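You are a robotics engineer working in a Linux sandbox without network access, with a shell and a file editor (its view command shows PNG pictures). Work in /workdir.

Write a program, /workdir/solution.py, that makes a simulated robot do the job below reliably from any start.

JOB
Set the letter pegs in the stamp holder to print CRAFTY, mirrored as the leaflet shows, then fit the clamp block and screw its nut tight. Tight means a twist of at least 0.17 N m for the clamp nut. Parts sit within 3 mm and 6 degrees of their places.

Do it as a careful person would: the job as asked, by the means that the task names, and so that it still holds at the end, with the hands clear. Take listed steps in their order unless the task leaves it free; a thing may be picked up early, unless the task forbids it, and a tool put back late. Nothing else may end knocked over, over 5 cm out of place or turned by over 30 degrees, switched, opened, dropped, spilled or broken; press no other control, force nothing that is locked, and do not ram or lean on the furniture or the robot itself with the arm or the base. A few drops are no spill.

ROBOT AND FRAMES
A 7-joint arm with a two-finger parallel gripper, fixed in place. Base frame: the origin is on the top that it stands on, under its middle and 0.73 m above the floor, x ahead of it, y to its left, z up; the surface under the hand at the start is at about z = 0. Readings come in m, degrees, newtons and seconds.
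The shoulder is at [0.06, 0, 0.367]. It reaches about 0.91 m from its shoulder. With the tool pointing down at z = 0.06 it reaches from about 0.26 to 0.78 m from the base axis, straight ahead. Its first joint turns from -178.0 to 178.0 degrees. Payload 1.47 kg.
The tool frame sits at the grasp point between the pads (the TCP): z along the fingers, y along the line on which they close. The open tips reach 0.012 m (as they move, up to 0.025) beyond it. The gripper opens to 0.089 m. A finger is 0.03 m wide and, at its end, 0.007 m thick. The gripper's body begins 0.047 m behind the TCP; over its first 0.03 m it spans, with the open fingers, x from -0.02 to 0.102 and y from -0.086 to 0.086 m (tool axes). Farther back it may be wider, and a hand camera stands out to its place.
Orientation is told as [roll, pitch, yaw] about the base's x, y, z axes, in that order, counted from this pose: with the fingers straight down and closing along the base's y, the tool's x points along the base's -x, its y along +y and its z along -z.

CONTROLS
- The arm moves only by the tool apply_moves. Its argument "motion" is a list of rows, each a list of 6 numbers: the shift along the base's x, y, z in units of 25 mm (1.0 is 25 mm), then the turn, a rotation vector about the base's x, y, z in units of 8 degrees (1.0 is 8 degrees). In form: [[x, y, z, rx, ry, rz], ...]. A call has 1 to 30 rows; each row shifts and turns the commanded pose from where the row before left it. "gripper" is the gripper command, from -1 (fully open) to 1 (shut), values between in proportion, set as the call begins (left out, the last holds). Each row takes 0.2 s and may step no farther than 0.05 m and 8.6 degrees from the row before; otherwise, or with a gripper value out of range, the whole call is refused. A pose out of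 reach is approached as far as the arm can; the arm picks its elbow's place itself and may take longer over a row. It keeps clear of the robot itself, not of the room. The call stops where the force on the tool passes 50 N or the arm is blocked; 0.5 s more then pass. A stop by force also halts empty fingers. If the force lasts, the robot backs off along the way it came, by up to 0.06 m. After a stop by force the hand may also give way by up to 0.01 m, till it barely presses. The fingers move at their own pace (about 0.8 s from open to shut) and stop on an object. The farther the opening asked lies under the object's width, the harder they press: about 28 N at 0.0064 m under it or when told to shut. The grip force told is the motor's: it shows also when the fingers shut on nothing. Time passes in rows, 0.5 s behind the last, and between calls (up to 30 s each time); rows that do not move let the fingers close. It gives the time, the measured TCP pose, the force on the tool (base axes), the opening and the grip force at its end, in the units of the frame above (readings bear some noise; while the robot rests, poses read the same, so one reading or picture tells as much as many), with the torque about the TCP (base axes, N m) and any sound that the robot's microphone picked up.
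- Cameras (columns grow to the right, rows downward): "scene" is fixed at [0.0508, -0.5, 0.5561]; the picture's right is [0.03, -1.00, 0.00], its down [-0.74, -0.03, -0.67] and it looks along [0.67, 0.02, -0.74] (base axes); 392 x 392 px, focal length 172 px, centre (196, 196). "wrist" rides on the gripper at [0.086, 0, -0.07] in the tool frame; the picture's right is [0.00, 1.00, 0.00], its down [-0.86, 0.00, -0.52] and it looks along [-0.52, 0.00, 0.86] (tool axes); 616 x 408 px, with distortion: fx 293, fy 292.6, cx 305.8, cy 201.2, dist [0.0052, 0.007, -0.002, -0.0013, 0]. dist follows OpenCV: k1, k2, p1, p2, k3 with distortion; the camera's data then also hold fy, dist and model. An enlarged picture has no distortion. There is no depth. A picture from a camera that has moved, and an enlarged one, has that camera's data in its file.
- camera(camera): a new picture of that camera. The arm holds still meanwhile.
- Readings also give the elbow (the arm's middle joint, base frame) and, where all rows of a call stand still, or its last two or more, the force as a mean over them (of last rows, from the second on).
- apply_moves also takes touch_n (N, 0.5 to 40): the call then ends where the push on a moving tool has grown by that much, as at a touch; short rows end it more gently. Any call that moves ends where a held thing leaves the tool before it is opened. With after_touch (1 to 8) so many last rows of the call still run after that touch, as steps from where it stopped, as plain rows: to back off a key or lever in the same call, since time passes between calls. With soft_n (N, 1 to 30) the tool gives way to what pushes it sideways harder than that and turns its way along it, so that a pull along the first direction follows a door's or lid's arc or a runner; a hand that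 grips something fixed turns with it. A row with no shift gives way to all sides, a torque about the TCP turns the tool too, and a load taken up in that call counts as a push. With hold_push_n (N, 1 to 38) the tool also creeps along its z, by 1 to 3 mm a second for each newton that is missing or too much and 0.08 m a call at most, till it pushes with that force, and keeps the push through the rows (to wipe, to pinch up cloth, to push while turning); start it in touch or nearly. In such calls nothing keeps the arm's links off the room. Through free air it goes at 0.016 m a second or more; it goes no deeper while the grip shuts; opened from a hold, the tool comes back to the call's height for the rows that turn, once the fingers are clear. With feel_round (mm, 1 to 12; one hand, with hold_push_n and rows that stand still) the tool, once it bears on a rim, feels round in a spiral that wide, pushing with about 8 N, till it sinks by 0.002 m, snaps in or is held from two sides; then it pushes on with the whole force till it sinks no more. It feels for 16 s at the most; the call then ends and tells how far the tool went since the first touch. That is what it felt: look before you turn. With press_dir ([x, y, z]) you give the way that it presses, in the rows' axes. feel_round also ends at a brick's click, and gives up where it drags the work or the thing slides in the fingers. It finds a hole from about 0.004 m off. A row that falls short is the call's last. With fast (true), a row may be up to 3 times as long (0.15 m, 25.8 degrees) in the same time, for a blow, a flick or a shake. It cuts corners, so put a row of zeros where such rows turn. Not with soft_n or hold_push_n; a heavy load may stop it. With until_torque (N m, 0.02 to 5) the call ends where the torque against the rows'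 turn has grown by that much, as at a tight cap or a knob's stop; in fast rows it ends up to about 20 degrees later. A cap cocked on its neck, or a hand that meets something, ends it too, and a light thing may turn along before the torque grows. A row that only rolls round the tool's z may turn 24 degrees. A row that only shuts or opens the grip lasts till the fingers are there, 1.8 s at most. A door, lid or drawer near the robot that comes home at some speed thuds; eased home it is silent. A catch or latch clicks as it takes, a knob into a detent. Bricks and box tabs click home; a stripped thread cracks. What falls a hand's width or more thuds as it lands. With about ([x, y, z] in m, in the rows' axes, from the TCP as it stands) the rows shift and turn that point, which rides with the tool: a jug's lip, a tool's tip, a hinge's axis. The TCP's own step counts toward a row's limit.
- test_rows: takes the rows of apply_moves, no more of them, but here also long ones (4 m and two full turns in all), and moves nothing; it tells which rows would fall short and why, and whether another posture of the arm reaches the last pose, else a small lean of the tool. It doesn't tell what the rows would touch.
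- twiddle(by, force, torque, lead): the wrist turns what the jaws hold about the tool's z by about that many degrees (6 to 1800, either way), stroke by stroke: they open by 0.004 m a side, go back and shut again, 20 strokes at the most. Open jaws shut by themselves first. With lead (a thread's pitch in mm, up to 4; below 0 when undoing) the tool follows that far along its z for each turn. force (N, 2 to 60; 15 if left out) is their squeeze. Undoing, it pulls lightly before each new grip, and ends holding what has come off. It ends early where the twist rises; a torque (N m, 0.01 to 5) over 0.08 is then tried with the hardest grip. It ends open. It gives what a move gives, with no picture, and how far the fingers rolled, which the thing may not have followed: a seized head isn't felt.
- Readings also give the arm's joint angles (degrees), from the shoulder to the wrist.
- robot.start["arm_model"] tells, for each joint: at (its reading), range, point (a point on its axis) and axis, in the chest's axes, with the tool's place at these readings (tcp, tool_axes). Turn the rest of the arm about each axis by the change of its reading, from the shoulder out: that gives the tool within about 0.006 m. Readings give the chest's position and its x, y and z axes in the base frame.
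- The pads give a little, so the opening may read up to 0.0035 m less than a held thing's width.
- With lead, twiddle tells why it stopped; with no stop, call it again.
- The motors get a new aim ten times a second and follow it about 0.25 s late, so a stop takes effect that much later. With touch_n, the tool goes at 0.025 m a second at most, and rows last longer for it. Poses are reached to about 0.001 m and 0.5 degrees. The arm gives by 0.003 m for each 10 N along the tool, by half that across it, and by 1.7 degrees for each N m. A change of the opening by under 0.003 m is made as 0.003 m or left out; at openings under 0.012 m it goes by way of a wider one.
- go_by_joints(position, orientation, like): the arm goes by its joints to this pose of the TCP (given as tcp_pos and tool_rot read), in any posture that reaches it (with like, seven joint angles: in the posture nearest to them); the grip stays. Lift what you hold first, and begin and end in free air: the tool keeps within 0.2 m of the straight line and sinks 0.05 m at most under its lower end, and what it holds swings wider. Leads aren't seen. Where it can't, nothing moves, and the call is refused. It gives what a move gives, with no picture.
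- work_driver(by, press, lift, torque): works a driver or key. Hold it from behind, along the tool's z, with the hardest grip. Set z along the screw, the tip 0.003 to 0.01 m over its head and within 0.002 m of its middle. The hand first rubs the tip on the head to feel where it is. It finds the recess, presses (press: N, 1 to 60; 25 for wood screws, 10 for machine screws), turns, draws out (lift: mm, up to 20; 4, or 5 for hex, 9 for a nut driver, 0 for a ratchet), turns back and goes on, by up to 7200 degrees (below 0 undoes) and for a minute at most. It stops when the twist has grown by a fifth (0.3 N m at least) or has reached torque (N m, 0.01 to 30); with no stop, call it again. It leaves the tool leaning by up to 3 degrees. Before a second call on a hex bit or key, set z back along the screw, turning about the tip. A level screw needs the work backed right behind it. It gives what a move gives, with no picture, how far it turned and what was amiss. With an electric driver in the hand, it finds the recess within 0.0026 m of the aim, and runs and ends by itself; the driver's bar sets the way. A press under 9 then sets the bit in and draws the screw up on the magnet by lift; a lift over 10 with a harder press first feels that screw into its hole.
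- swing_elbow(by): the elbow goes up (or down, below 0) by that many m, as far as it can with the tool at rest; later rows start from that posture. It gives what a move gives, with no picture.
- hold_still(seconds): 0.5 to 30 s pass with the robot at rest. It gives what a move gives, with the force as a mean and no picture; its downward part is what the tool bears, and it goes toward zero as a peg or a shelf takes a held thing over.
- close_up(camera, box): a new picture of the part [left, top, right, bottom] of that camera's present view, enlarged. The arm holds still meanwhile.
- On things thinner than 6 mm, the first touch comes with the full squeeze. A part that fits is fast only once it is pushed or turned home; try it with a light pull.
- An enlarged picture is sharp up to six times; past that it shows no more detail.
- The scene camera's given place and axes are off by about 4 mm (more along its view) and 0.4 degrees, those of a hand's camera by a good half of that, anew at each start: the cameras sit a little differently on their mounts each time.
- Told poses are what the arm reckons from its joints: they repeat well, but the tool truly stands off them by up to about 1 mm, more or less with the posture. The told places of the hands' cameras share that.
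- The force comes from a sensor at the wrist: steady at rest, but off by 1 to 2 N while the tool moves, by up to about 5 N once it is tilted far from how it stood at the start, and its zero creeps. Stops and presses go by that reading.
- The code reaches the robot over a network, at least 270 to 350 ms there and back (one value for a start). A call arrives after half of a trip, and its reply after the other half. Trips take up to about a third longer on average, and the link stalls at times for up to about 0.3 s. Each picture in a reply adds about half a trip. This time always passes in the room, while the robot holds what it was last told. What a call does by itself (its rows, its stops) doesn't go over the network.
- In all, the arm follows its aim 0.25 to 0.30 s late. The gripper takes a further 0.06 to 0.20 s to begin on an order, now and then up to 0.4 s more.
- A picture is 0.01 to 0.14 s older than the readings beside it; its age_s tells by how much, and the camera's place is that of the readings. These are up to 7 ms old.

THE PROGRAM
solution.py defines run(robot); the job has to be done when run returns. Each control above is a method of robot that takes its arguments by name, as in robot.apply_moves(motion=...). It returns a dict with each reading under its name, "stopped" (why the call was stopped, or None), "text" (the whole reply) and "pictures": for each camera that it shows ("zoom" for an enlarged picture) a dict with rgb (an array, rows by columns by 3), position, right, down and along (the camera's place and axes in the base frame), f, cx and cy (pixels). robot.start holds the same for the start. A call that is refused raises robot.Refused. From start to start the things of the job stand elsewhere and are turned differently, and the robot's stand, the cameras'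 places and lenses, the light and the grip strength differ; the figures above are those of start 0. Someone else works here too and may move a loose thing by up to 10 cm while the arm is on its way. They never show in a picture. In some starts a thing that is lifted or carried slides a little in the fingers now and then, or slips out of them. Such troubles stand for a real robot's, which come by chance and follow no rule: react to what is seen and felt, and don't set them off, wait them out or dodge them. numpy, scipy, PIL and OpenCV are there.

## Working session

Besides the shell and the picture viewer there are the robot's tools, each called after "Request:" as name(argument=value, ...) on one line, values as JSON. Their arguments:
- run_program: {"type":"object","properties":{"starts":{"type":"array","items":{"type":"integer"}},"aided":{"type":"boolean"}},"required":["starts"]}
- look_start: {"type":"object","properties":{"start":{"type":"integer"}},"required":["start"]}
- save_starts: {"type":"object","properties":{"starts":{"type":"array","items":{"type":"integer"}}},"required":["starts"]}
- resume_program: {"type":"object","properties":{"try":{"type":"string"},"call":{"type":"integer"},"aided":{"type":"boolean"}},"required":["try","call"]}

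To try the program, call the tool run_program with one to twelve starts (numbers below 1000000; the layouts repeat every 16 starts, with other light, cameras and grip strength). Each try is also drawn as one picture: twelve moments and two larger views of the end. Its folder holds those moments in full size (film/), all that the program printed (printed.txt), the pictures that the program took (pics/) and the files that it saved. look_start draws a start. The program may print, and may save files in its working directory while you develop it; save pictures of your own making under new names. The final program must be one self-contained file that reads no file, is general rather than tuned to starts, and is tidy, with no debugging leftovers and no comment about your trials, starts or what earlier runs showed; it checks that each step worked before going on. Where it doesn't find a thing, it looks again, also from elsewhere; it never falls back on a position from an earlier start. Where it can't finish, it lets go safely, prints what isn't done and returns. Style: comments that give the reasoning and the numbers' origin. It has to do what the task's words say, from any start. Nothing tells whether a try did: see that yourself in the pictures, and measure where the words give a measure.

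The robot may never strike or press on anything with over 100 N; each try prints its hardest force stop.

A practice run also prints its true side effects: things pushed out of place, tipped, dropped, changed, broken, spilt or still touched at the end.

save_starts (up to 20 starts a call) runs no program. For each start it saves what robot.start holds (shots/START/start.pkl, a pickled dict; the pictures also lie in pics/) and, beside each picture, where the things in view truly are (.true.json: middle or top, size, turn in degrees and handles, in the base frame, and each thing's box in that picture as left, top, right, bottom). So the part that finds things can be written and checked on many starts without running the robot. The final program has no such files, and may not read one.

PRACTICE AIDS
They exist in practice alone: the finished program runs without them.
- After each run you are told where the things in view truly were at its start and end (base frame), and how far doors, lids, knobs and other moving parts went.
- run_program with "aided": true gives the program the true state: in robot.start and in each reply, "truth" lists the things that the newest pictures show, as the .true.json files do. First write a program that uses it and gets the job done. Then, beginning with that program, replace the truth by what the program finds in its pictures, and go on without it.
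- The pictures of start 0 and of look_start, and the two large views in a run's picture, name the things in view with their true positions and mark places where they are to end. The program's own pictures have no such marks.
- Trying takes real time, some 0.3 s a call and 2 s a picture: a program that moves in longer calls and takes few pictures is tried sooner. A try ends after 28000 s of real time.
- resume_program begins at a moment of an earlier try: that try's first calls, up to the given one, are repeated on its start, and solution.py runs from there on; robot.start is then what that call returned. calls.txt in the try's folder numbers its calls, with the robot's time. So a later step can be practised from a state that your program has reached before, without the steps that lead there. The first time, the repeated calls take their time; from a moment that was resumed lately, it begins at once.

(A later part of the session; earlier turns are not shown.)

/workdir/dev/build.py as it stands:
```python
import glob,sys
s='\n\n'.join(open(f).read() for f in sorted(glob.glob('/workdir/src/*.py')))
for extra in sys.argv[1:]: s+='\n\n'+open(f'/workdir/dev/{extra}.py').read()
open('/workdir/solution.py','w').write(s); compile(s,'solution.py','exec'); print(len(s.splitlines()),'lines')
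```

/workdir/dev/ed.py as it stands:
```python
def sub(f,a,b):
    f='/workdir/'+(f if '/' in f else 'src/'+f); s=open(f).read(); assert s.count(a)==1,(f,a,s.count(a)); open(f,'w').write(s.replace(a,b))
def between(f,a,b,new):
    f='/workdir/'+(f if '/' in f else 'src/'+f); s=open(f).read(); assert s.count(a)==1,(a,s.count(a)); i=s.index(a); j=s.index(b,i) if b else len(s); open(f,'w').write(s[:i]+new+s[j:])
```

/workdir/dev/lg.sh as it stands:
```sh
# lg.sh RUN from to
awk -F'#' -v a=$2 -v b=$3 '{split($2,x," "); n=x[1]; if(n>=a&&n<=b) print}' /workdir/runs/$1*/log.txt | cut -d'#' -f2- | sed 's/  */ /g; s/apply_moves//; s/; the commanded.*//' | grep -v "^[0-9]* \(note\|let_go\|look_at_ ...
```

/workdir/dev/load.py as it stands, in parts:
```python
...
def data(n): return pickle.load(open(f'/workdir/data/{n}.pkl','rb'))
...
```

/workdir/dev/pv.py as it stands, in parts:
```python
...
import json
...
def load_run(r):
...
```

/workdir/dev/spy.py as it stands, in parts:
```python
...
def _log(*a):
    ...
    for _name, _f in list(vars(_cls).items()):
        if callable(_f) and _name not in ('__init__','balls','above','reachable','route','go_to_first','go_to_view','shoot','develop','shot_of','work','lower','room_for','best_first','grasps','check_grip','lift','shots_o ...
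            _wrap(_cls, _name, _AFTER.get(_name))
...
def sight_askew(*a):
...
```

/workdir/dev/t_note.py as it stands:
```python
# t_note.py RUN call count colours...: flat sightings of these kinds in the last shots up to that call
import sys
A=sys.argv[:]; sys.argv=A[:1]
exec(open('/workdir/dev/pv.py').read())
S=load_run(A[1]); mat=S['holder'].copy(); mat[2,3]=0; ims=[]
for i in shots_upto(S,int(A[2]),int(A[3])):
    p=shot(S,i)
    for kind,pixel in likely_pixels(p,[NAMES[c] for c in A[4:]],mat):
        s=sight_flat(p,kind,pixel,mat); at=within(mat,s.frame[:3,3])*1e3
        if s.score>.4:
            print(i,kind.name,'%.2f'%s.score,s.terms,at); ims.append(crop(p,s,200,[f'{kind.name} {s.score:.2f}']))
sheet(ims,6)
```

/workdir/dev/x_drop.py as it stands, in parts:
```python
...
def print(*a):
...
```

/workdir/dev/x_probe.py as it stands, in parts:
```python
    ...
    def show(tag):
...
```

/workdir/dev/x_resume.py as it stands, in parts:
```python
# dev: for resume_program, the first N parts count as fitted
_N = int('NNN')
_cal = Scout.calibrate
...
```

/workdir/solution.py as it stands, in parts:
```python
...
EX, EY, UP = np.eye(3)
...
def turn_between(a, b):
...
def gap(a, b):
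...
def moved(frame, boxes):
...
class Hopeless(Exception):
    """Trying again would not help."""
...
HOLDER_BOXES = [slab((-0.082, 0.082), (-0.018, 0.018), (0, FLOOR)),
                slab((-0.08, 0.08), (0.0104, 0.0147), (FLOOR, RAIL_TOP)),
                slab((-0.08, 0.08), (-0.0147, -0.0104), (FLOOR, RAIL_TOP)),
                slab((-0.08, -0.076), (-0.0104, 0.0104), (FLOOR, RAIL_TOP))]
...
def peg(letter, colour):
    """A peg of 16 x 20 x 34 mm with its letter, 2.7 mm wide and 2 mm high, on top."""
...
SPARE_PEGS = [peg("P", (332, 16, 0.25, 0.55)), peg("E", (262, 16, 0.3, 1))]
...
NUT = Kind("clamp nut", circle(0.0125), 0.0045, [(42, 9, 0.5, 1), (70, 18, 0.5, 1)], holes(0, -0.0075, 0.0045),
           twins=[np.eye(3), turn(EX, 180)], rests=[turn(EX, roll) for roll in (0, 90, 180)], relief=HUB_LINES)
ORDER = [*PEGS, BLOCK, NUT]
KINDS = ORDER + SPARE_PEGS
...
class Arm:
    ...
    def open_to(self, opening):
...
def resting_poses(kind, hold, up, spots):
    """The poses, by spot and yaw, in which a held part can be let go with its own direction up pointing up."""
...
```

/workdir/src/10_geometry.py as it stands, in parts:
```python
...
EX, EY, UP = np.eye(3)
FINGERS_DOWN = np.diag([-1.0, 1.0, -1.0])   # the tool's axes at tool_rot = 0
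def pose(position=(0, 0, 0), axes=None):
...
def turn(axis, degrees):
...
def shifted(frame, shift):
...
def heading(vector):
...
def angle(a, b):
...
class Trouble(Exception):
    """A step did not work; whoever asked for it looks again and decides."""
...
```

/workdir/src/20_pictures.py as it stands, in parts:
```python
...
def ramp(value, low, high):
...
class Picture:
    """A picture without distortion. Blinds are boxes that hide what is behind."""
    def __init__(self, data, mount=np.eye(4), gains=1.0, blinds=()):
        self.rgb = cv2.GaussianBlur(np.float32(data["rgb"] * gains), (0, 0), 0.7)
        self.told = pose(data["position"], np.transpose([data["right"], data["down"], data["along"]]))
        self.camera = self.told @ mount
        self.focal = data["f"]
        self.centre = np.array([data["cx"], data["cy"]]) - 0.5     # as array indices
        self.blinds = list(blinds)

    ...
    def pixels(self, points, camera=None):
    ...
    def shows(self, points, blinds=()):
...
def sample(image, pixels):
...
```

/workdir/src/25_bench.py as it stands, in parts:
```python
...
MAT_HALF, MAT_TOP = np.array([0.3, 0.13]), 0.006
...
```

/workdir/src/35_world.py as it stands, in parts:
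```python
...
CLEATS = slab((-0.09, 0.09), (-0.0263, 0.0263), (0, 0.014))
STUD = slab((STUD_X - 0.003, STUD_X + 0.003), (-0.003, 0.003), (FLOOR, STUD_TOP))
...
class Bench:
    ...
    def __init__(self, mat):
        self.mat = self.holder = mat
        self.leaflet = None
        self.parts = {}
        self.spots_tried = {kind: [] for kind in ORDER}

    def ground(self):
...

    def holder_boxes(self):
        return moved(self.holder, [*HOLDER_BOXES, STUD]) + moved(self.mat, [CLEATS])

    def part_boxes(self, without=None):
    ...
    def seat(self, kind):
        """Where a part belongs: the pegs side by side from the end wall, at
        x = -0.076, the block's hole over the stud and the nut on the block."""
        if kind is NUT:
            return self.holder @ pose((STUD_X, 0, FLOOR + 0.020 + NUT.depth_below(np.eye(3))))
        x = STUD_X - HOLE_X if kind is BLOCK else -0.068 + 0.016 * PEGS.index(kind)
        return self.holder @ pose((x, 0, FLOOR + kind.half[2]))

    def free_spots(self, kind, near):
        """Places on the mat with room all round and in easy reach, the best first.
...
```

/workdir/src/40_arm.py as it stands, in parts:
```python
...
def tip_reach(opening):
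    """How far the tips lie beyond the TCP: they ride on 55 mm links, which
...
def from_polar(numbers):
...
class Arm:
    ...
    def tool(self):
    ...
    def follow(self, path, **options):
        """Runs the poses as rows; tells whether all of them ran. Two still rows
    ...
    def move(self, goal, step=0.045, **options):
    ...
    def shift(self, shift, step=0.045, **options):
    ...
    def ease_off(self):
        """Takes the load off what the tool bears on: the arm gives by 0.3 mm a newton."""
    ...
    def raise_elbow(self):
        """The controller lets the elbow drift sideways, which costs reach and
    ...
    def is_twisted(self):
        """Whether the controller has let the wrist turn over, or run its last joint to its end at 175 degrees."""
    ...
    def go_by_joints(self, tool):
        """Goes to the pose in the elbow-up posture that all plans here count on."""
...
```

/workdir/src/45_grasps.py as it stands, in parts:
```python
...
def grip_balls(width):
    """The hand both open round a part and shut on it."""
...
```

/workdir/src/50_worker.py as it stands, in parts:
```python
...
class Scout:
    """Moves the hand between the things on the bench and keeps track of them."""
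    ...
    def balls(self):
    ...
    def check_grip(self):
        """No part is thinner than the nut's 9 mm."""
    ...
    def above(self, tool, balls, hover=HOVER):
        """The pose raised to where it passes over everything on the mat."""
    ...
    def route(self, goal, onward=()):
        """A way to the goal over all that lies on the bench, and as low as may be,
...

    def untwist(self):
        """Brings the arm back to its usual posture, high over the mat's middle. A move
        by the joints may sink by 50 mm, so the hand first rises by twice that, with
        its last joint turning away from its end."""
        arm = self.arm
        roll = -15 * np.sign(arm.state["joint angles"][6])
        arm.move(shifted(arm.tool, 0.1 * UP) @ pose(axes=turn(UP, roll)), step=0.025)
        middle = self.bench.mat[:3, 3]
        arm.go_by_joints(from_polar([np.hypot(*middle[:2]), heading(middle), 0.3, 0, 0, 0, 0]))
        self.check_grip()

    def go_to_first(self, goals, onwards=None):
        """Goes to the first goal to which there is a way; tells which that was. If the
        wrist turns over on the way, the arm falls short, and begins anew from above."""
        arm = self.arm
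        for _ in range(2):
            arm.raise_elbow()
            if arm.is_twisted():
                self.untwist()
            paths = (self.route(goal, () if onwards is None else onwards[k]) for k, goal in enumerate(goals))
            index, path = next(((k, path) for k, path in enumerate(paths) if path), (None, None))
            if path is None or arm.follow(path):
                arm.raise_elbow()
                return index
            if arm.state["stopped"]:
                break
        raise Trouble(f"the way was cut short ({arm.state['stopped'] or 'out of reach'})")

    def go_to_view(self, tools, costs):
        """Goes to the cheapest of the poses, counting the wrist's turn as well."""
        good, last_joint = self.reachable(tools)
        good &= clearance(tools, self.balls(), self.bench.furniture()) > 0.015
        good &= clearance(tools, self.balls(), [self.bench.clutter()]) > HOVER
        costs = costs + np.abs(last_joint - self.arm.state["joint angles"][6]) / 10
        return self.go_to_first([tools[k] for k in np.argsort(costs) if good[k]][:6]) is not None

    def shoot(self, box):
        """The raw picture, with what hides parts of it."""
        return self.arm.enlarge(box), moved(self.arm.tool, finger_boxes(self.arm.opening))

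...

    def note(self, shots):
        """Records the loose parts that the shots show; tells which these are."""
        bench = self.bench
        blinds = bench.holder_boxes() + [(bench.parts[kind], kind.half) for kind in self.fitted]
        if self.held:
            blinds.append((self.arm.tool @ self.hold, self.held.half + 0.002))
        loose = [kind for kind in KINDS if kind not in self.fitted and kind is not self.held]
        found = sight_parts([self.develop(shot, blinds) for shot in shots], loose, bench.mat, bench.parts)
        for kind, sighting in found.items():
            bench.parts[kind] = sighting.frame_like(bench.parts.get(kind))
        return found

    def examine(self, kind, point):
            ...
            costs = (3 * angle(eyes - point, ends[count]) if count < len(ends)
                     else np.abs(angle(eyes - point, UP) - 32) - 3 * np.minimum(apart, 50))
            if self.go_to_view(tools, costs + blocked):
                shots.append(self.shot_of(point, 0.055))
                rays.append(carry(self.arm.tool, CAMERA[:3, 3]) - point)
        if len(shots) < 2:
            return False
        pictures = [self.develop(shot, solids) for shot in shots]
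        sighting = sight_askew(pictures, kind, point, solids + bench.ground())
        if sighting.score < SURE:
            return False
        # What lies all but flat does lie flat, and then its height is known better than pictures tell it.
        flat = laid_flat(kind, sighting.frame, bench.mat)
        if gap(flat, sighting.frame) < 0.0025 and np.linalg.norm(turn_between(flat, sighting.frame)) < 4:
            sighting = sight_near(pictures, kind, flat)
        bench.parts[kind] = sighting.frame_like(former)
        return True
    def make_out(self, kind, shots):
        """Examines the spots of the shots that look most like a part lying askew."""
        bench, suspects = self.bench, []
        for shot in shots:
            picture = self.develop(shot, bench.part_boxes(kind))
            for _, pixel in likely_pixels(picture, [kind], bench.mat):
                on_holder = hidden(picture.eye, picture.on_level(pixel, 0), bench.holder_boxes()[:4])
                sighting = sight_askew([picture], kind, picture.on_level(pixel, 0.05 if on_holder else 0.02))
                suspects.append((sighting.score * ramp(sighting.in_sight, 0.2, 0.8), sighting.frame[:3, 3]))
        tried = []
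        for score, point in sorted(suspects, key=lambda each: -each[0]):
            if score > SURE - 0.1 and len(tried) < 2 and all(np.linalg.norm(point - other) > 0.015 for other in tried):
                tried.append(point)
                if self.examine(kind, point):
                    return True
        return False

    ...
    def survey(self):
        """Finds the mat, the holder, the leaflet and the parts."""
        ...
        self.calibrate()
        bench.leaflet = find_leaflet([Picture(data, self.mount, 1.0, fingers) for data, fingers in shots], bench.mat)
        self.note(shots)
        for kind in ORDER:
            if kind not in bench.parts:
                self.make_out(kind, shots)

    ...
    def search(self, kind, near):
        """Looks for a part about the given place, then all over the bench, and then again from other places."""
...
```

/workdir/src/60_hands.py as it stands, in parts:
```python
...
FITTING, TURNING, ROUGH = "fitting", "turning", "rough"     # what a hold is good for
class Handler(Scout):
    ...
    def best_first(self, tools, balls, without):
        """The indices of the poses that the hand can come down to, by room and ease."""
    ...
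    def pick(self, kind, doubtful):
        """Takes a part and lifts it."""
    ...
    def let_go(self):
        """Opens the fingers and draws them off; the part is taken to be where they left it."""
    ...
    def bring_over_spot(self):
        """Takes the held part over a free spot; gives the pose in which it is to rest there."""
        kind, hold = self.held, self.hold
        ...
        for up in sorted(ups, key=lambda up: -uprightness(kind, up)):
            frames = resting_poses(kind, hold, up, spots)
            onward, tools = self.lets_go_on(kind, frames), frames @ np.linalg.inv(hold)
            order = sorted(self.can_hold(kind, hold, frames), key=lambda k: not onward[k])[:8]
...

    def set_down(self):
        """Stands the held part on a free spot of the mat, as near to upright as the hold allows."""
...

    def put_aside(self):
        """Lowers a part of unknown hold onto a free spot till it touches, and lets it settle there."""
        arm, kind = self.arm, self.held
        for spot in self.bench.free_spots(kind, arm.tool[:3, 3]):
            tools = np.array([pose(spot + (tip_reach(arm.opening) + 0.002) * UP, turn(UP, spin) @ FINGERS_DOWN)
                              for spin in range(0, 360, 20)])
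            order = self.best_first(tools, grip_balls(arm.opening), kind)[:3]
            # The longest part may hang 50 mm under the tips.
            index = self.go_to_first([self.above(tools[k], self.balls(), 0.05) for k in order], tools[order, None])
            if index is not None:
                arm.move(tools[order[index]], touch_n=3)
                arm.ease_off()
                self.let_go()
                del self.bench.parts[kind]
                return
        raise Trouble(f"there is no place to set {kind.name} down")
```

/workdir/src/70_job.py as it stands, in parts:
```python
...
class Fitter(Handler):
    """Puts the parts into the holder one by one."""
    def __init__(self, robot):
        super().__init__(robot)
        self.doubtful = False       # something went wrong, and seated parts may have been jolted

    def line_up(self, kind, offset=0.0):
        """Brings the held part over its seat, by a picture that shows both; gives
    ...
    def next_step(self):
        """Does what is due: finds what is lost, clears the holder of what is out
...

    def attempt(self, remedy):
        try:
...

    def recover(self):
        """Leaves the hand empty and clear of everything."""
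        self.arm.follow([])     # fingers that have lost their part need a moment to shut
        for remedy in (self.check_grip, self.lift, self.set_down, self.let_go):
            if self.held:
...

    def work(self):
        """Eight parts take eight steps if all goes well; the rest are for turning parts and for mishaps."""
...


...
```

```bash
cd /workdir; python - <<'EOF'
exec(open('/workdir/dev/ed.py').read())
between('50_worker.py', '    def untwist(self):', '    def go_to_view(', '''    def untwist(self):
        """Brings the arm back to its usual posture, over the mat's middle. A move by the
        joints swings wide and is refused if it would sink by more than 50 mm, so the hand
        rises first, and again if need be, with its last joint turning away from its end."""
        arm, middle = self.arm, self.bench.mat[:3, 3]
        for _ in range(4):
            roll = -15 * np.sign(arm.state["joint angles"][6])
            arm.move(shifted(arm.tool, 0.1 * UP) @ pose(axes=turn(UP, roll)))
            with contextlib.suppress(arm.robot.Refused):
                arm.go_by_joints(from_polar([np.hypot(*middle[:2]), heading(middle), 0.3, 0, 0, 0, 0]))
                break
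        self.check_grip()

    def go_to_first(self, goals, onwards=None):
        """Goes to the first goal to which there is a way; tells which that was.

        A wrist that has turned over may bar the way, or end it short. It also hangs up
        to 0.15 m lower, which is too low to go on down with the hand leaning by more
        than 50 degrees. In these cases the arm begins anew from its usual posture."""
        arm = self.arm
        for is_retry in (False, True):
            if is_retry:
                self.untwist()
            arm.raise_elbow()
            paths = (self.route(goal, () if onwards is None else onwards[k]) for k, goal in enumerate(goals))
            index, path = next(((k, path) for k, path in enumerate(paths) if path), (None, None))
            if path and arm.follow(path):
                arm.raise_elbow()
                if onwards is None or angle(arm.tool[:3, 2], -UP) < 52 or not arm.is_twisted():
                    return index
            elif path and arm.state["stopped"]:
                raise Trouble(f"the way was cut short ({arm.state['stopped']})")
            if not arm.is_twisted():
                break
        if path:
            raise Trouble("the arm does not come out as planned")
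        return None

''')
between('60_hands.py', '    def put_aside(self):', None, '''    def put_aside(self):
        """Takes a part of unknown hold to a free spot, and leaves it there."""
        arm, kind = self.arm, self.held
        for spot in self.bench.free_spots(kind, arm.tool[:3, 3]):
            tools = np.array([pose(spot + (tip_reach(arm.opening) + 0.002) * UP, turn(UP, spin) @ FINGERS_DOWN)
                              for spin in range(0, 360, 20)])
            order = self.best_first(tools, grip_balls(arm.opening), kind)[:3]
            # The longest part may hang 50 mm under the tips.
            goals = [self.above(tools[k], self.balls(), 0.05) for k in order]
            if self.go_to_first(goals, tools[order, None]) is not None:
                return self.leave_here()
        raise Trouble(f"there is no place to set {kind.name} down")

    def leave_here(self):
        """Lowers the held part till it touches, and lets it settle as it will."""
        arm, kind = self.arm, self.held
        arm.shift((MAT_TOP + 0.002 + tip_reach(arm.opening) - arm.tool[2, 3]) * UP, touch_n=3)
        arm.ease_off()
        self.let_go()
        del self.bench.parts[kind]
''')
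sub('70_job.py', 'self.set_down, self.let_go):', 'self.set_down, self.leave_here):')
EOF
cat > /tmp/w.py <<'EOF'
import sys; sys.argv=sys.argv[:1]
exec(open('/workdir/dev/pv.py').read())
for r in ['038_start67','038_start76','038_start91','038_start84','032_start53','031_start58','030_start35','030_start48','027_start37','027_start40']:
    S=load_run(r); out=[]
    for i,s in enumerate(S['shots']):
        t=s['truth'].get('white letter peg')
        if not t or t['tilt'] not in (0,90): continue
        p=Picture(dict(s,rgb=np.array(Image.open(S['files'][i]).convert('RGB'))),S['mount'],1.0)
        top=np.array([*t['centre'][:2],t['foot_top_z'][1]-.002*(t['tilt']==0)])
        pts=top+np.array(list(itertools.product((-.005,0,.005),(-.005,0,.005),[0])))
        if p.shows(pts).all():
            c=sample(p.rgb,p.pixels(pts)); c=c[c.sum(1).argmax()]
            if c.min()>110: out.append(c)
    out=np.array(out); out=out[np.argsort(out.sum(1))][np.linspace(0,len(out)-1,4).astype(int)]
    print(r,S['gains'],' '.join('%s S%.2f'%(c.astype(int),1-(c*S['gains']).min()/(c*S['gains']).max()) for c in out))
EOF
python /tmp/w.py
```

```text
038_start67 [0.88 1.01 1.17] [203 188 174] S0.12 [254 254 233] S0.18 [254 254 254] S0.25 [254 254 254] S0.25
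038_start76 [0.92 1.01 1.17] [158 150 135] S0.08 [249 247 232] S0.16 [254 254 245] S0.19 [254 254 254] S0.22
038_start91 [0.91 1.01 1.22] [139 129 112] S0.08 [219 210 190] S0.14 [242 234 216] S0.16 [254 254 238] S0.20
038_start84 [0.89 1.01 1.2 ] [149 136 121] S0.08 [197 183 164] S0.10 [220 207 190] S0.14 [242 227 208] S0.13
032_start53 [0.9  1.01 1.18] [155 145 129] S0.08 [241 224 204] S0.10 [253 239 218] S0.11 [254 254 238] S0.18
031_start58 [0.93 1.01 1.19] [152 142 125] S0.05 [223 215 195] S0.10 [234 234 222] S0.17 [254 254 254] S0.21
030_start35 [0.9  1.01 1.23] [134 127 110] S0.11 [176 164 143] S0.10 [203 192 170] S0.12 [216 202 178] S0.11
030_start48 [0.93 1.01 1.19] [177 169 154] S0.10 [213 203 180] S0.08 [226 223 206] S0.15 [239 244 239] S0.22
027_start37 [0.92 1.01 1.24] [176 167 145] S0.10 [225 215 187] S0.10 [243 234 212] S0.15 [254 254 234] S0.19
027_start40 [0.9  1.01 1.2 ] [154 144 130] S0.11 [199 188 169] S0.12 [216 205 186] S0.13 [239 230 217] S0.18
```

```bash
cd /workdir; python - <<'EOF'
exec(open('/workdir/dev/ed.py').read())
sub('20_pictures.py', '''        self.rgb = cv2.GaussianBlur(np.float32(data["rgb"] * gains), (0, 0), 0.7)
''', '''        # What is overexposed has lost the camera's colour cast along with its own colour.
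        gains = 1 + (gains - 1) * ramp(np.float32(data["rgb"]).min(-1, keepdims=True), 250, 190)
        self.rgb = cv2.GaussianBlur(np.float32(data["rgb"] * gains), (0, 0), 0.7)
''')
EOF
grep -n "^def ramp" -A4 src/*.py; python dev/t_note.py 038_start67 191 2 white yellow | grep -v "peg T 0.4"; ls dev; head -30 dev/t_askew.py; cp -r src backup/src_$(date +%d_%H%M)
```

```text
src/20_pictures.py:3:def ramp(value, low, high):
src/20_pictures.py-4-    return np.clip((value - low) / (high - low), 0, 1)
src/20_pictures.py-5-
src/20_pictures.py-6-
src/20_pictures.py-7-class Picture:
45 peg T 0.85 [1.   1.   0.01 0.   1.  ] [-139.03   90.72   16.  ]
46 peg T 0.83 [0.96 1.   0.01 0.   1.  ] [-138.92   90.7    16.  ]
46 peg R 0.44 [0.58 0.43 0.06 0.   1.  ] [-60.45  -1.26  14.  ]
base.py
bp.py
build.py
calib.py
cleat.py
collect.py
colstat.py
ed.py
lg.sh
load.py
mont.py
plate.py
plate2.py
pv.py
rep.py
res.sh
show.py
spy.py
t_askew.py
t_block.py
t_end.py
t_false.py
t_follow.py
t_hover.py
t_leaf.py
t_look.py
t_mat.py
t_note.py
t_plan.py
t_redo.py
t_size.py
t_survey.py
tri.py
tri2.py
x_drop.py
x_nut.py
x_off.py
x_probe.py
x_resume.py
# t_askew.py RUN... : repeats all 3-view fits offline; prints those that are bad before or after
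import sys; runs=sys.argv[1:]; sys.argv=sys.argv[:1]
exec(open('/workdir/dev/pv.py').read())
from multiprocessing import Pool
def one(r):
    S=load_run(r); out=[]
    for st in S['state']:
        if st[0]!='askew': continue
        idx=shots_upto(S,st[1],len(st[3])); pics=[shot(S,i,b) for i,b in zip(idx,st[4])]; kind=by_name(st[2])
        T=S['shots'][idx[-1]]['truth'].get(true_name(kind))
        if not T or np.linalg.norm(np.subtract(T['centre'],st[5][0])[:2])>.02: continue
        def err(f): return np.linalg.norm(carry(f,(0,0,.001 if 'peg' in kind.name else -.0015*(kind is NUT)))-T['centre'])*1e3
        old=Sighting(kind,st[-1],pics,0); s=sight_askew(pics,kind,*st[5])
        tl=angle(s.frame[:3,2],UP); dt=abs(tl-T['tilt']); dt=min(dt,abs(180-tl-T['tilt'])) if kind is BLOCK else dt
        out.append((r,st[1],kind.name,round(err(st[-1]),1),round(err(s.frame),1),round(float(s.score),2),round(dt),T['tilt'],round(T['centre'][2]*1e3)))
    return out
if __name__=='__main__':
    res=sum(Pool(2).map(one,runs),[]); print(len(res),'fits; bad now:',sum(x[4]>3 or x[5]<SURE or x[6]>8 for x in res))
    for x in res:
        if x[3]>3 or x[4]>3 or x[5]<SURE+.03 or x[6]>8: print(*x)
```

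```bash
cd /workdir; head -30 dev/t_survey.py; time OMP_NUM_THREADS=1 timeout 550 python dev/t_askew.py 038_start67 038_start84 031_start58 032_start53 038_start91 | tail -30
```

```text
exec(open('/workdir/dev/load.py').read())
C=pickle.load(open('/workdir/data/calib.pkl','rb')); ims=[]
for n in map(int,sys.argv[1:]) if len(sys.argv)>1 else range(16):
    d=data(n); h,mount,g=C[n]; mat=h.copy(); mat[2,3]=0; t0=time.time()
    T=d['truth']['stamp leaflet']; B=Bench(mat); B.holder=h; B.leaflet=flat_pose(*T['centre'][:2],0,T['yaw'])@pose((0,-.1,0))
    pics=[Picture(p,mount,g,B.furniture()+B.holder_boxes()+moved(p['tool'],finger_boxes(p['opening']))) for p in d['pics'] if p['tag']=='survey']
    F=sight_parts(pics,KINDS,mat,{}); line=f'{n} {time.time()-t0:.1f}s '
    for k in KINDS:
        T=d['truth'][true_name(k)]; c=np.array(T['centre'])
        if k not in F: line+=f' MISSING {k.name}'; continue
        s=F[k]; e=np.linalg.norm(s.frame[:3,3]-c)*1e3; tilt=angle(s.frame[:3,2],UP); dy=wrap(heading(s.frame[:3,0])-T['yaw'])*(k is not NUT and T['tilt']<45)
        if k is BLOCK: tilt=min(tilt,180-tilt)
        if e>4.5 or abs(tilt-T['tilt'])>6 or abs(dy)>6 or s.score<.75:
            line+=f' [{k.name} e{e:.0f} tilt{tilt:.0f}/{T["tilt"]} dy{dy:.0f} s{s.score:.2f}]'; ims.append(crop(None,s,180,[f'{n} {k.name} {s.score:.2f}']))
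    print(line,'worst %.2f'%min(s.score for s in F.values()))
if ims: sheet(ims[:50],10)
122 fits; bad now: 2
038_start67 81 peg Y 0.5 0.5 0.65 0 90 14
038_start67 99 peg Y 0.5 0.5 0.67 0 90 14
031_start58 270 peg T 4.4 1.0 0.96 0 90 16
031_start58 361 peg T 9.4 0.9 0.96 0 90 16
038_start91 738 clamp nut 1.6 1.6 0.59 0 180 12
real	1m57.606s
user	3m30.144s
sys	0m0.321s
```

```bash
cd /workdir; OMP_NUM_THREADS=1 python dev/t_survey.py | cut -c1-200; grep -h "askew x3" runs/038_start67/log.txt | sed -n 1,4p | cut -c1-150;  grep -h "askew x3" runs/038_start91/log.txt | grep nut | cut -c1-150; python dev/pv.py 038_start67 3 0.04 81; cp pics/show.png pics/a.png; python dev/pv.py 038_start91 3 0.04 738; python -c "
from PIL import Image
a,b=Image.open('/workdir/pics/a.png'),Image.open('/workdir/pics/show.png'); W=Image.new('RGB',(780,520)); W.paste(a,(0,0)); W.paste(b,(0,260)); W.save('/workdir/pics/show.png')"
```

```text
0 8.2s  worst 0.81
1 8.5s  [peg Y e2 tilt90/90 dy-0 s0.74] worst 0.74
2 9.5s  worst 0.81
3 7.7s  worst 0.77
4 8.3s  worst 0.76
5 8.4s  worst 0.84
6 8.5s  worst 0.81
7 8.3s  MISSING clamp block MISSING clamp nut worst 0.83
8 9.2s  worst 0.76
9 8.9s  worst 0.83
10 9.0s  worst 0.80
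11 9.0s  [clamp nut e4 tilt0/12 dy0 s0.75] worst 0.75
12 9.7s  worst 0.77
13 8.1s  worst 0.82
14 8.4s  worst 0.79
15 8.0s  worst 0.80
 119.3 #68     ~ askew x3 peg Y 0.72 [95. 94.  0. 50. 84.] at [-21.3 -75.5  14.6] err [0.3 0.1 0.6] dyaw 38.5 tilt 90/90
 144.9 #81     ~ askew x3 peg Y 0.65 [85. 95.  0. 50. 84.] at [-21.3 -75.7  14.4] err [0.2 0.  0.4] dyaw 118.3 tilt 90/90
 177.3 #99     ~ askew x3 peg Y 0.67 [88. 94.  0. 50. 84.] at [-21.3 -75.6  14.4] err [0.3 0.1 0.4] dyaw 82.7 tilt 90/90
 304.5 #164    ~ askew x3 peg T 0.75 [ 57.  98.  11.  91. 100.] at [-42.9   5.6  49.1] err [ 1.1 -0.2  1.7] dyaw -2.4 tilt 56/61
1300.4 #687    ~ askew x3 clamp nut 0.87 [ 77.  97.   0. 150. 100.] at [308.5 -31.5   9.7] err [-0.3  0.7  1.2] dyaw 41.4 tilt 11/12
1392.4 #738    ~ askew x3 clamp nut 0.59 [ 65.  93.   9. 216.  96.] at [ 46.8 -34.7  11.5] err [-0.7  1.1  1. ] dyaw -165.6 tilt 180/180
1456.8 #767    ~ askew x3 clamp nut 0.76 [ 62.  90.   4.  59. 100.] at [ 41.2 -88.4  19.5] err [-0.7  1.1  0.5] dyaw 1.1 tilt 91/90
```

View /workdir/pics/show.png

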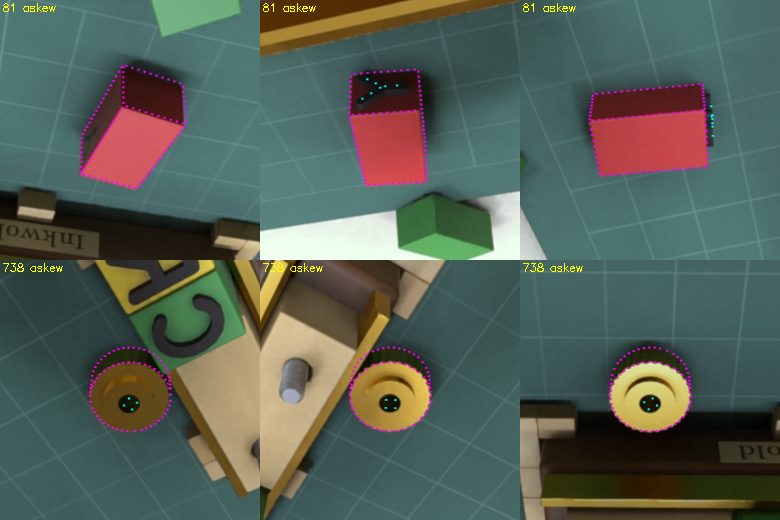

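```bash
cd /workdir; python - <<'EOF'
exec(open('/workdir/dev/ed.py').read())
sub('35_world.py', '''        self.spots_tried = {kind: [] for kind in ORDER}
''', '''        self.homes = {}     # where the spare pegs stood at first
        self.spots_tried = {kind: [] for kind in KINDS}
''')
sub('35_world.py', '''    def holder_boxes(self):
        return moved(self.holder, [*HOLDER_BOXES, STUD]) + moved(self.mat, [CLEATS])
''', '''    def holder_body(self):
        return moved(self.holder, [*HOLDER_BOXES, STUD])

    def holder_boxes(self):
        return self.holder_body() + moved(self.mat, [CLEATS])
''')
sub('35_world.py', '''        if kind is NUT:
            return self.holder @''', '''        if kind in SPARE_PEGS:
            return self.homes[kind]
        if kind is NUT:
            return self.holder @''')
sub('50_worker.py', '''    def note(self, shots):''', '''    def fitted_boxes(self):
        return [(self.bench.parts[kind], kind.half) for kind in self.fitted]

    def note(self, shots):''')
sub('50_worker.py', "bench.holder_boxes() + [(bench.parts[kind], kind.half) for kind in self.fitted]", "bench.holder_boxes() + self.fitted_boxes()")
sub('50_worker.py', "sight_askew(pictures, kind, point, solids + bench.ground())", "sight_askew(pictures, kind, point, bench.holder_body() + self.fitted_boxes() + bench.ground())")
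sub('50_worker.py', "bench.holder_boxes()[:4]", "bench.holder_body()")
sub('50_worker.py', '''        self.note(shots)
        for kind in ORDER:
''', '''        self.note(shots)
        bench.homes = {kind: frame for kind, frame in bench.parts.items() if kind in SPARE_PEGS and frame[2, 2] > 0.9}
        for kind in ORDER:
''')
sub('60_hands.py', '''        """Takes the held part over a free spot; gives the pose in which it is to rest there."""''',
'''        """Takes the held part over a free spot, or a spare peg that is upright
        again over its old place; gives the pose in which it is to rest there."""''')
sub('60_hands.py', '''            frames = resting_poses(kind, hold, up, spots)
            onward,''', '''            goes_home = kind in SPARE_PEGS and self.use == FITTING
            frames = self.bench.seat(kind)[None] if goes_home else resting_poses(kind, hold, up, spots)
            onward,''')
sub('70_job.py', '''may have been jolted
''', '''may have been jolted
        self.spares_due = []        # the spare pegs that have not been checked since
''')
sub('70_job.py', '''    def attempt(self, remedy):''', '''    def tend_spare(self):
        """A part that fell may have hit a spare peg. One that is no longer within 4 cm and
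        25 degrees of how it stood (the job allows 5 and 30) is brought a step nearer to that."""
        kind = self.spares_due[0]
        home = self.bench.seat(kind)
        self.search(kind, self.bench.parts.get(kind, home)[:3, 3])
        frame = self.bench.parts[kind]
        if gap(frame, home) < 0.04 and np.linalg.norm(turn_between(frame, home)) < 25:
            self.spares_due.remove(kind)
        else:
            self.pick(kind, False)
            self.set_down()

    def attempt(self, remedy):''')
between('70_job.py', '    def work(self):', None, '''    def left_to_do(self):
        return [f"fit {kind.name}" for kind in ORDER[len(self.fitted):]] + [f"check {kind.name}" for kind in self.spares_due]

    def work(self):
        """Eight parts take eight steps if all goes well; the rest are for turning parts and for mishaps."""
        setbacks, is_surveyed = 0, False
        for _ in range(90):
            try:
                if not is_surveyed:
                    self.survey()
                    is_surveyed = True
                if self.fitted == ORDER:
                    self.tend_spare()
                else:
                    self.next_step()
            except (Trouble, self.arm.robot.Refused) as trouble:
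                print(f"Setback: {trouble}.")
                setbacks, self.doubtful = setbacks + 1, True
                self.spares_due = list(self.bench.homes) if is_surveyed else []
                self.recover()
            if not self.left_to_do():
                return
            # The job takes 10 to 15 minutes; one that takes five times as long is going round in circles.
            if setbacks == (25 if is_surveyed else 3) or self.arm.state["t"] > 4500:
                break
        raise Hopeless("too much has gone wrong")


def run(robot):
    fitter = Fitter(robot)
    try:
        fitter.work()
        print("The stamp is set and its nut is tight.")
    except (Hopeless, robot.Refused) as reason:
        fitter.recover()
        print(f"Stopped: {reason}. Not done: {', '.join(fitter.left_to_do())}.")
''')
sub('dev/spy.py', "'attempt',", "'attempt','left_to_do','fitted_boxes',")
EOF
cat > dev/x_spare.py <<'EOF'
# dev: tips both spare pegs over after the survey
_sv = Fitter.tend_spare
_ns = Scout.survey
def _ns2(self):
    _ns(self); self.spares_due = list(self.bench.homes); self._todo = list(self.bench.homes)
Scout.survey = _ns2
def _sv2(self):
    while self._todo:
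        kind = self._todo.pop(); self.pick(kind, False)
        goal = shifted(self.arm.tool, (0, 0, 0)) @ pose(axes=turn(EY, 35)); self.arm.move(goal); self.arm.open_to(0.05); self.arm.open_to(0); _log('!! FORCED DROP', kind.name)
        self.check_grip()
    _sv(self)
Fitter.tend_spare = _sv2
EOF
python dev/build.py spy x_resume x_spare; sed -i "s/int('NNN')/8/" solution.py; tail -2 runs/037_start78/calls.txt; tail -1 runs/030_start35/calls.txt; cp -r src backup/src_$(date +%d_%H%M)
```

```text
2140 lines
599 1281.8 s apply_moves
600 1282.2 s close_up
288 711.5 s close_up
```

Request:
resume_program(try="030_start35", call=288, aided=true)

```text
start 35: the program ran to its end; ended at 1078 s after 203 calls; force stops 0; side effects: none; picture: runs/040_start35/film.png
truly, at the start (base frame, m): red letter peg middle [0.747, -0.062, 0.018], turned -26.0 degrees; white letter peg middle [0.431, 0.042, 0.024], turned 1.0 degrees; orange letter peg middle [0.669, -0.154, 0.024], turned 134.0 degrees; blue letter peg middle [0.625, 0.073, 0.01], turned -70.0 degrees; yellow letter peg middle [0.842, -0.24, 0.018], turned 128.0 degrees; green letter peg middle [0.432, -0.103, 0.024], turned -115.0 degrees; clamp block middle [0.71, -0.14, 0.016], turned -36.0 degrees; clamp nut middle [0.571, 0.032, 0.012], turned 62.0 degrees; stamp holder middle [0.52, -0.053, 0.033], turned -45.0 degrees; pink letter peg middle [0.569, -0.202, 0.024], turned -45.0 degrees; stamp project board middle [0.52, -0.053, 0.007], turned -45.0 degrees
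truly, at the end (base frame, m): red letter peg middle [0.471, -0.005, 0.046], turned -45.0 degrees; white letter peg middle [0.482, -0.016, 0.046], turned -45.0 degrees; orange letter peg middle [0.493, -0.027, 0.046], turned -45.0 degrees; blue letter peg middle [0.505, -0.039, 0.046], turned -45.0 degrees; yellow letter peg middle [0.516, -0.05, 0.046], turned -45.0 degrees; green letter peg middle [0.527, -0.061, 0.046], turned -45.0 degrees; clamp block middle [0.552, -0.086, 0.038], turned -45.0 degrees; purple letter peg middle [0.406, 0.159, 0.024], turned 47.0 degrees; stamp leaflet middle [0.718, 0.145, 0.133], turned -45.0 degrees; stamp holder middle [0.519, -0.053, 0.033], turned -45.0 degrees; stamp project board middle [0.52, -0.053, 0.007], turned -45.0 degrees
Setback: peg E is not in the fingers.
Setback: peg P is not in the fingers.
The stamp is set and its nut is tight.
t 1076 cpu 17 calls 201
```

```bash
cd /workdir; sh dev/lg.sh 040 35 201 | grep -v "^[0-9]* \(\. \|bring\|~ held\|= hold\)" | cut -c1-120; python - <<'EOF'
import pickle
d=pickle.load(open('/workdir/runs/040_start35/spy.pkl','rb'))
for name in ('pink letter peg','purple letter peg'):
    last=None
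    for s in d['shots']:
        t=s['truth'].get(name)
        if t and (t['centre'],t['tilt'])!=last: last=(t['centre'],t['tilt']); print(name[:4],s['n'],last,t['yaw'])
EOF
```

```text
36 = peg E 0.93 at [-230. 70.7 23. ] err [-1.1 0.3 0. ] dyaw 0.7 tilt 0/0
36 = fitting w 20 hold [ 9.5 0. 25. ] pitch 0
43 !! FORCED DROP peg E
43 recover
46 pick peg P
51 = peg P 0.95 at [140. -70.3 23. ] err [-0.4 0.3 0. ] dyaw 0.7 tilt 0/0
51 = fitting w 20 hold [-9.5 -0. 25. ] pitch 0
58 !! FORCED DROP peg P
58 recover
61 tend_spare
61 search peg P
66 pick peg P
66 examine peg P
75 ~ askew x3 peg P 0.95 [ 95. 92. 0. 50. 100.] at [ 153.6 -110.6 14.4] err [-0.9 0.4 0.4] dyaw 67.7 tilt 90/90
79 = peg P 0.92 at [ 153.2 -110.4 14. ] err [-1.1 0.9 0. ] dyaw 157.8 tilt 90/90
79 = turning w 20 hold [-2. 0. 25.] pitch 20
83 set_down
92 tend_spare
92 search peg P
96 pick peg P
100 = peg P 0.97 at [140.1 -90.2 23. ] err [-0.3 0.1 0. ] dyaw 1.0 tilt 0/0
100 = fitting w 20 hold [-9.5 -0. 25. ] pitch 0
104 set_down
112 tend_spare
112 search peg P
116 tend_spare
116 search peg E
120 pick peg E
120 examine peg E
129 ~ askew x3 peg E 0.72 [ 80. 93. 0. 0. 100.] at [-231. 80.7 14.6] err [ 0. -0.2 0.6] dyaw 96.4 tilt 90/90
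134 = peg E 0.83 at [-231.3 80.9 14. ] err [-0.1 0.1 0. ] dyaw -173.3 tilt 90/90
134 = turning w 36 hold [ 0. 0. 22.2] pitch 0
138 set_down
146 tend_spare
146 search peg E
150 pick peg E
150 examine peg E
160 ~ askew x3 peg E 0.90 [ 85. 92. 0. 50. 100.] at [-241.2 88.5 14.4] err [-0.5 -0.4 0.4] dyaw -47.3 tilt 90/90
164 = peg E 0.92 at [-241.5 88.4 14. ] err [-0.7 -0.2 0. ] dyaw 42.5 tilt 90/90
164 = turning w 20 hold [-2. 0. 25.] pitch 20
168 set_down
176 tend_spare
176 search peg E
181 pick peg E
185 = peg E 0.93 at [-179.3 89.2 23. ] err [-1.1 -0.5 0. ] dyaw 0.3 tilt 0/0
185 = fitting w 20 hold [ 9.5 0. 25. ] pitch 0
189 set_down
197 tend_spare
197 search peg E
pink 5 ([0.569, -0.202, 0.024], 0) -45.0
pink 65 ([0.55, -0.241, 0.014], 90) 95.0
pink 87 ([0.555, -0.215, 0.091], 0) 80.0
pink 95 ([0.555, -0.216, 0.024], 0) 80.0
pink 107 ([0.57, -0.201, 0.091], 1) -46.0
pink 115 ([0.569, -0.201, 0.024], 0) -45.0
purp 13 ([0.407, 0.159, 0.024], 0) 45.0
purp 51 ([0.413, 0.168, 0.014], 90) -149.0
purp 141 ([0.412, 0.18, 0.081], 90) 60.0
purp 149 ([0.412, 0.18, 0.014], 90) 168.0
purp 171 ([0.455, 0.138, 0.092], 0) 140.0
purp 180 ([0.456, 0.137, 0.024], 0) 139.0
purp 192 ([0.407, 0.159, 0.091], 0) 48.0
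purp 200 ([0.406, 0.159, 0.024], 0) 47.0
```

```bash
cd /workdir; python dev/build.py spy x_drop
```

```text
2130 lines
```

Request:
run_program(starts=[83,100,71,95], aided=true)

```text
start 83: the program ran to its end; ended at 2620 s after 1402 calls; force stops 0; side effects: none; picture: runs/041_start83/film.png
truly, at the start (base frame, m): red letter peg middle [0.747, -0.062, 0.018], turned -26.0 degrees; white letter peg middle [0.431, 0.042, 0.024], turned 1.0 degrees; orange letter peg middle [0.669, -0.154, 0.024], turned 134.0 degrees; blue letter peg middle [0.625, 0.073, 0.01], turned -70.0 degrees; yellow letter peg middle [0.842, -0.24, 0.018], turned 128.0 degrees; green letter peg middle [0.432, -0.103, 0.024], turned -115.0 degrees; clamp block middle [0.71, -0.14, 0.016], turned -36.0 degrees; clamp nut middle [0.571, 0.032, 0.012], turned 62.0 degrees; purple letter peg middle [0.407, 0.159, 0.024], turned 45.0 degrees; stamp leaflet middle [0.718, 0.145, 0.133], turned -45.0 degrees; stamp holder middle [0.52, -0.053, 0.033], turned -45.0 degrees; stamp project board middle [0.52, -0.053, 0.007], turned -45.0 degrees
truly, at the end (base frame, m): red letter peg middle [0.471, -0.005, 0.046], turned -45.0 degrees; white letter peg middle [0.482, -0.016, 0.046], turned -45.0 degrees; orange letter peg middle [0.494, -0.027, 0.046], turned -45.0 degrees; blue letter peg middle [0.504, -0.039, 0.046], turned -45.0 degrees; yellow letter peg middle [0.516, -0.051, 0.046], turned -45.0 degrees; green letter peg middle [0.413, 0.068, 0.014], turned -132.0 degrees; clamp block middle [0.71, -0.14, 0.016], turned -36.0 degrees; clamp nut middle [0.571, 0.032, 0.012], turned 62.0 degrees; purple letter peg middle [0.407, 0.159, 0.024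], turned 45.0 degrees; stamp holder middle [0.519, -0.053, 0.033], turned -45.0 degrees; stamp project board middle [0.52, -0.053, 0.007], turned -45.0 degrees; stamp leaflet middle [0.718, 0.145, 0.133], turned -45.0 degrees
Stopped: too much has gone wrong. Not done: fit peg C, fit clamp block, fit clamp nut, check peg P, check peg E.
t 2620 cpu 278 calls 1402

start 100: the program ran to its end; ended at 1930 s after 931 calls; force stops 0; side effects: none; picture: runs/041_start100/film.png
truly, at the start (base frame, m): red letter peg middle [0.446, -0.447, 0.018], turned -4.0 degrees; white letter peg middle [0.405, -0.14, 0.024], turned -59.0 degrees; orange letter peg middle [0.108, -0.29, 0.018], turned -81.0 degrees; blue letter peg middle [0.39, -0.073, 0.024], turned 59.0 degrees; yellow letter peg middle [0.124, -0.58, 0.008], turned 74.0 degrees; green letter peg middle [0.298, -0.466, 0.024], turned -172.0 degrees; clamp block middle [0.249, -0.093, 0.016], turned 6.0 degrees; clamp nut middle [0.266, -0.582, 0.012], turned -172.0 degrees; pink letter peg middle [0.21, -0.445, 0.024], turned -90.0 degrees; stamp holder middle [0.28, -0.305, 0.033], turned -90.0 degrees; stamp project board middle [0.28, -0.305, 0.007], turned -90.0 degrees
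truly, at the end (base frame, m): red letter peg middle [0.279, -0.236, 0.046], turned -90.0 degrees; white letter peg middle [0.279, -0.252, 0.046], turned -90.0 degrees; orange letter peg middle [0.279, -0.268, 0.046], turned -90.0 degrees; blue letter peg middle [0.279, -0.284, 0.046], turned -90.0 degrees; yellow letter peg middle [0.279, -0.3, 0.046], turned -90.0 degrees; green letter peg middle [0.279, -0.316, 0.046], turned -90.0 degrees; clamp block middle [0.28, -0.351, 0.038], turned -90.0 degrees; clamp nut middle [0.28, -0.364, 0.054], turned -165.0 degrees; pink letter peg middle [0.21, -0.445, 0.024], turned -89.0 degrees; stamp holder middle [0.28, -0.304, 0.033], turned -90.0 degrees; stamp project board middle [0.28, -0.305, 0.007], turned -90.0 degrees; stamp leaflet middle [0.572, -0.333, 0.133], turned -91.0 degrees; sample on an easel middle [0.56, -0.677, 0.119], turned -102.0 degrees; purple letter peg middle [0.35, -0.075, 0.024], turned 0.0 degrees
The stamp is set and its nut is tight.
t 1929 cpu 128 calls 931

start 71: the program ran to its end; ended at 1945 s after 932 calls; force stops 0; side effects: none; picture: runs/041_start71/film.png
truly, at the start (base frame, m): red letter peg middle [0.373, 0.293, 0.024], turned 69.0 degrees; white letter peg middle [0.292, 0.211, 0.024], turned -111.0 degrees; orange letter peg middle [0.562, 0.445, 0.018], turned 20.0 degrees; blue letter peg middle [0.089, 0.446, 0.024], turned 165.0 degrees; yellow letter peg middle [0.443, 0.205, 0.024], turned -110.0 degrees; green letter peg middle [0.359, 0.394, 0.024], turned 109.0 degrees; clamp block middle [0.384, 0.183, 0.014], turned 113.0 degrees; clamp nut middle [0.203, 0.464, 0.01], turned -170.0 degrees; stamp holder middle [0.205, 0.33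, 0.033], turned 0.0 degrees; stamp leaflet middle [0.213, 0.602, 0.133], turned 2.0 degrees; stamp project board middle [0.205, 0.33, 0.007], turned 0.0 degrees; pink letter peg middle [0.345, 0.26, 0.024], turned 0.0 degrees; purple letter peg middle [-0.025, 0.4, 0.024], turned 90.0 degrees
truly, at the end (base frame, m): red letter peg middle [0.139, 0.329, 0.046], turned -1.0 degrees; white letter peg middle [0.154, 0.329, 0.046], turned 0.0 degrees; orange letter peg middle [0.171, 0.329, 0.046], turned 0.0 degrees; blue letter peg middle [0.186, 0.329, 0.046], turned 0.0 degrees; yellow letter peg middle [0.202, 0.329, 0.046], turned 0.0 degrees; green letter peg middle [0.218, 0.329, 0.046], turned 0.0 degrees; clamp block middle [0.252, 0.329, 0.038], turned 0.0 degrees; clamp nut middle [0.265, 0.33, 0.054], turned 38.0 degrees; purple letter peg middle [-0.025, 0.4, 0.024], turned 90.0 degrees; stamp holder middle [0.205, 0.329, 0.033], turned 0.0 degrees; stamp project board middle [0.205, 0.33, 0.007], turned 0.0 degrees; stamp leaflet middle [0.213, 0.602, 0.133], turned 2.0 degrees; pink letter peg middle [0.345, 0.26, 0.024], turned 0.0 degrees
The stamp is set and its nut is tight.
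t 1944 cpu 197 calls 932

start 95: the program ran to its end; ended at 2030 s after 1043 calls; force stops 0; side effects: none; picture: runs/041_start95/film.png
truly, at the start (base frame, m): red letter peg middle [0.437, -0.545, 0.018], turned -95.0 degrees; white letter peg middle [0.322, -0.195, 0.024], turned 41.0 degrees; orange letter peg middle [0.215, -0.193, 0.024], turned 11.0 degrees; blue letter peg middle [0.232, -0.05, 0.024], turned 101.0 degrees; yellow letter peg middle [0.125, -0.281, 0.018], turned 131.0 degrees; green letter peg middle [0.386, -0.349, 0.024], turned -144.0 degrees; clamp block middle [0.176, -0.446, 0.016], turned -91.0 degrees; clamp nut middle [0.235, -0.674, 0.006], turned -171.0 degrees; pink letter peg middle [0.21, -0.445, 0.024], turned -90.0 degrees
truly, at the end (base frame, m): red letter peg middle [0.279, -0.237, 0.046], turned -90.0 degrees; white letter peg middle [0.279, -0.252, 0.046], turned -90.0 degrees; orange letter peg middle [0.279, -0.268, 0.046], turned -90.0 degrees; blue letter peg middle [0.279, -0.284, 0.046], turned -90.0 degrees; yellow letter peg middle [0.279, -0.3, 0.046], turned -90.0 degrees; green letter peg middle [0.279, -0.317, 0.046], turned -90.0 degrees; clamp block middle [0.279, -0.352, 0.038], turned -90.0 degrees; clamp nut middle [0.28, -0.365, 0.054], turned 8.0 degrees; purple letter peg middle [0.35, -0.075, 0.024], turned 0.0 degrees; stamp leaflet middle [0.562, -0.296, 0.133], turned -89.0 degrees; stamp holder middle [0.28, -0.305, 0.033], turned -90.0 degrees; stamp project board middle [0.28, -0.305, 0.007], turned -90.0 degrees
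The stamp is set and its nut is tight.
t 2029 cpu 171 calls 1043
```

```bash
cd /workdir; for r in 83 100 71 95; do echo == $r; grep "!!" runs/041_start$r/log.txt | sed 's/^ *[0-9.]* #//; s/  */ /g; s/(stopped.*//; s/by joints.*/by joints/' | awk '{n=$1; $1="";$2=""; if($0!=p||n!=pn) printf "%s%s;", n, $0; p=$0; pn=n}' | sed 's/is not in the fingers/lost/g; s/the way was cut short/cut/g; s/FORCED DROP/FD/g' | fold -w 220; echo; done
```

```text
== 83
46  FD peg Y;46  peg Y lost;70  peg Y lost;137  FD peg T;137  peg T lost;260  FD peg F;260  peg F lost;295  peg F lost;365  peg F is not seen in the same place twice;399  peg F lost;469  peg F is not seen in the same pla
ce twice;525  peg F is not seen in the same place twice;582  peg F is not seen in the same place twice;639  peg F is not seen in the same place twice;659  peg F lost;733  peg F lost;780  peg F lost;827  peg F lost;900  p
eg F lost;1088  FD peg A;1088  peg A lost;1175  FD peg R;1175  peg R lost;1308  FD peg C;1308  peg C lost;1366  by joints;
== 100
49  FD peg Y;49  peg Y lost;124  FD peg T;124  peg T lost;248  FD peg F;248  peg F lost;450  FD peg A;450  peg A lost;556  FD peg R;556  peg R lost;632  FD peg C;632  peg C lost;771  FD clamp block;771  clamp block lost;
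805  by joints;807  the arm does not come out as planned;869  FD clamp nut;869  clamp nut lost;
== 71
64  FD peg Y;64  peg Y lost;173  FD peg T;173  peg T lost;290  FD peg F;290  peg F lost;317  peg F lost;421  FD peg A;421  peg A lost;521  FD peg R;521  peg R lost;633  FD peg C;633  peg C lost;734  FD clamp block;734  c
lamp block lost;831  FD clamp nut;831  clamp nut lost;
== 95
63  FD peg Y;63  peg Y lost;129  FD peg T;129  peg T lost;159  by joints;161  the arm does not come out as planned;220  FD peg F;220  peg F lost;250  by joints;252  the arm does not come out as planned;319  peg A lost;37
2  FD peg A;372  peg A lost;445  FD peg R;445  peg R lost;487  peg R lost;581  FD peg C;581  peg C lost;620  peg C lost;735  FD clamp block;735  clamp block lost;806  FD clamp nut;806  clamp nut lost;
```

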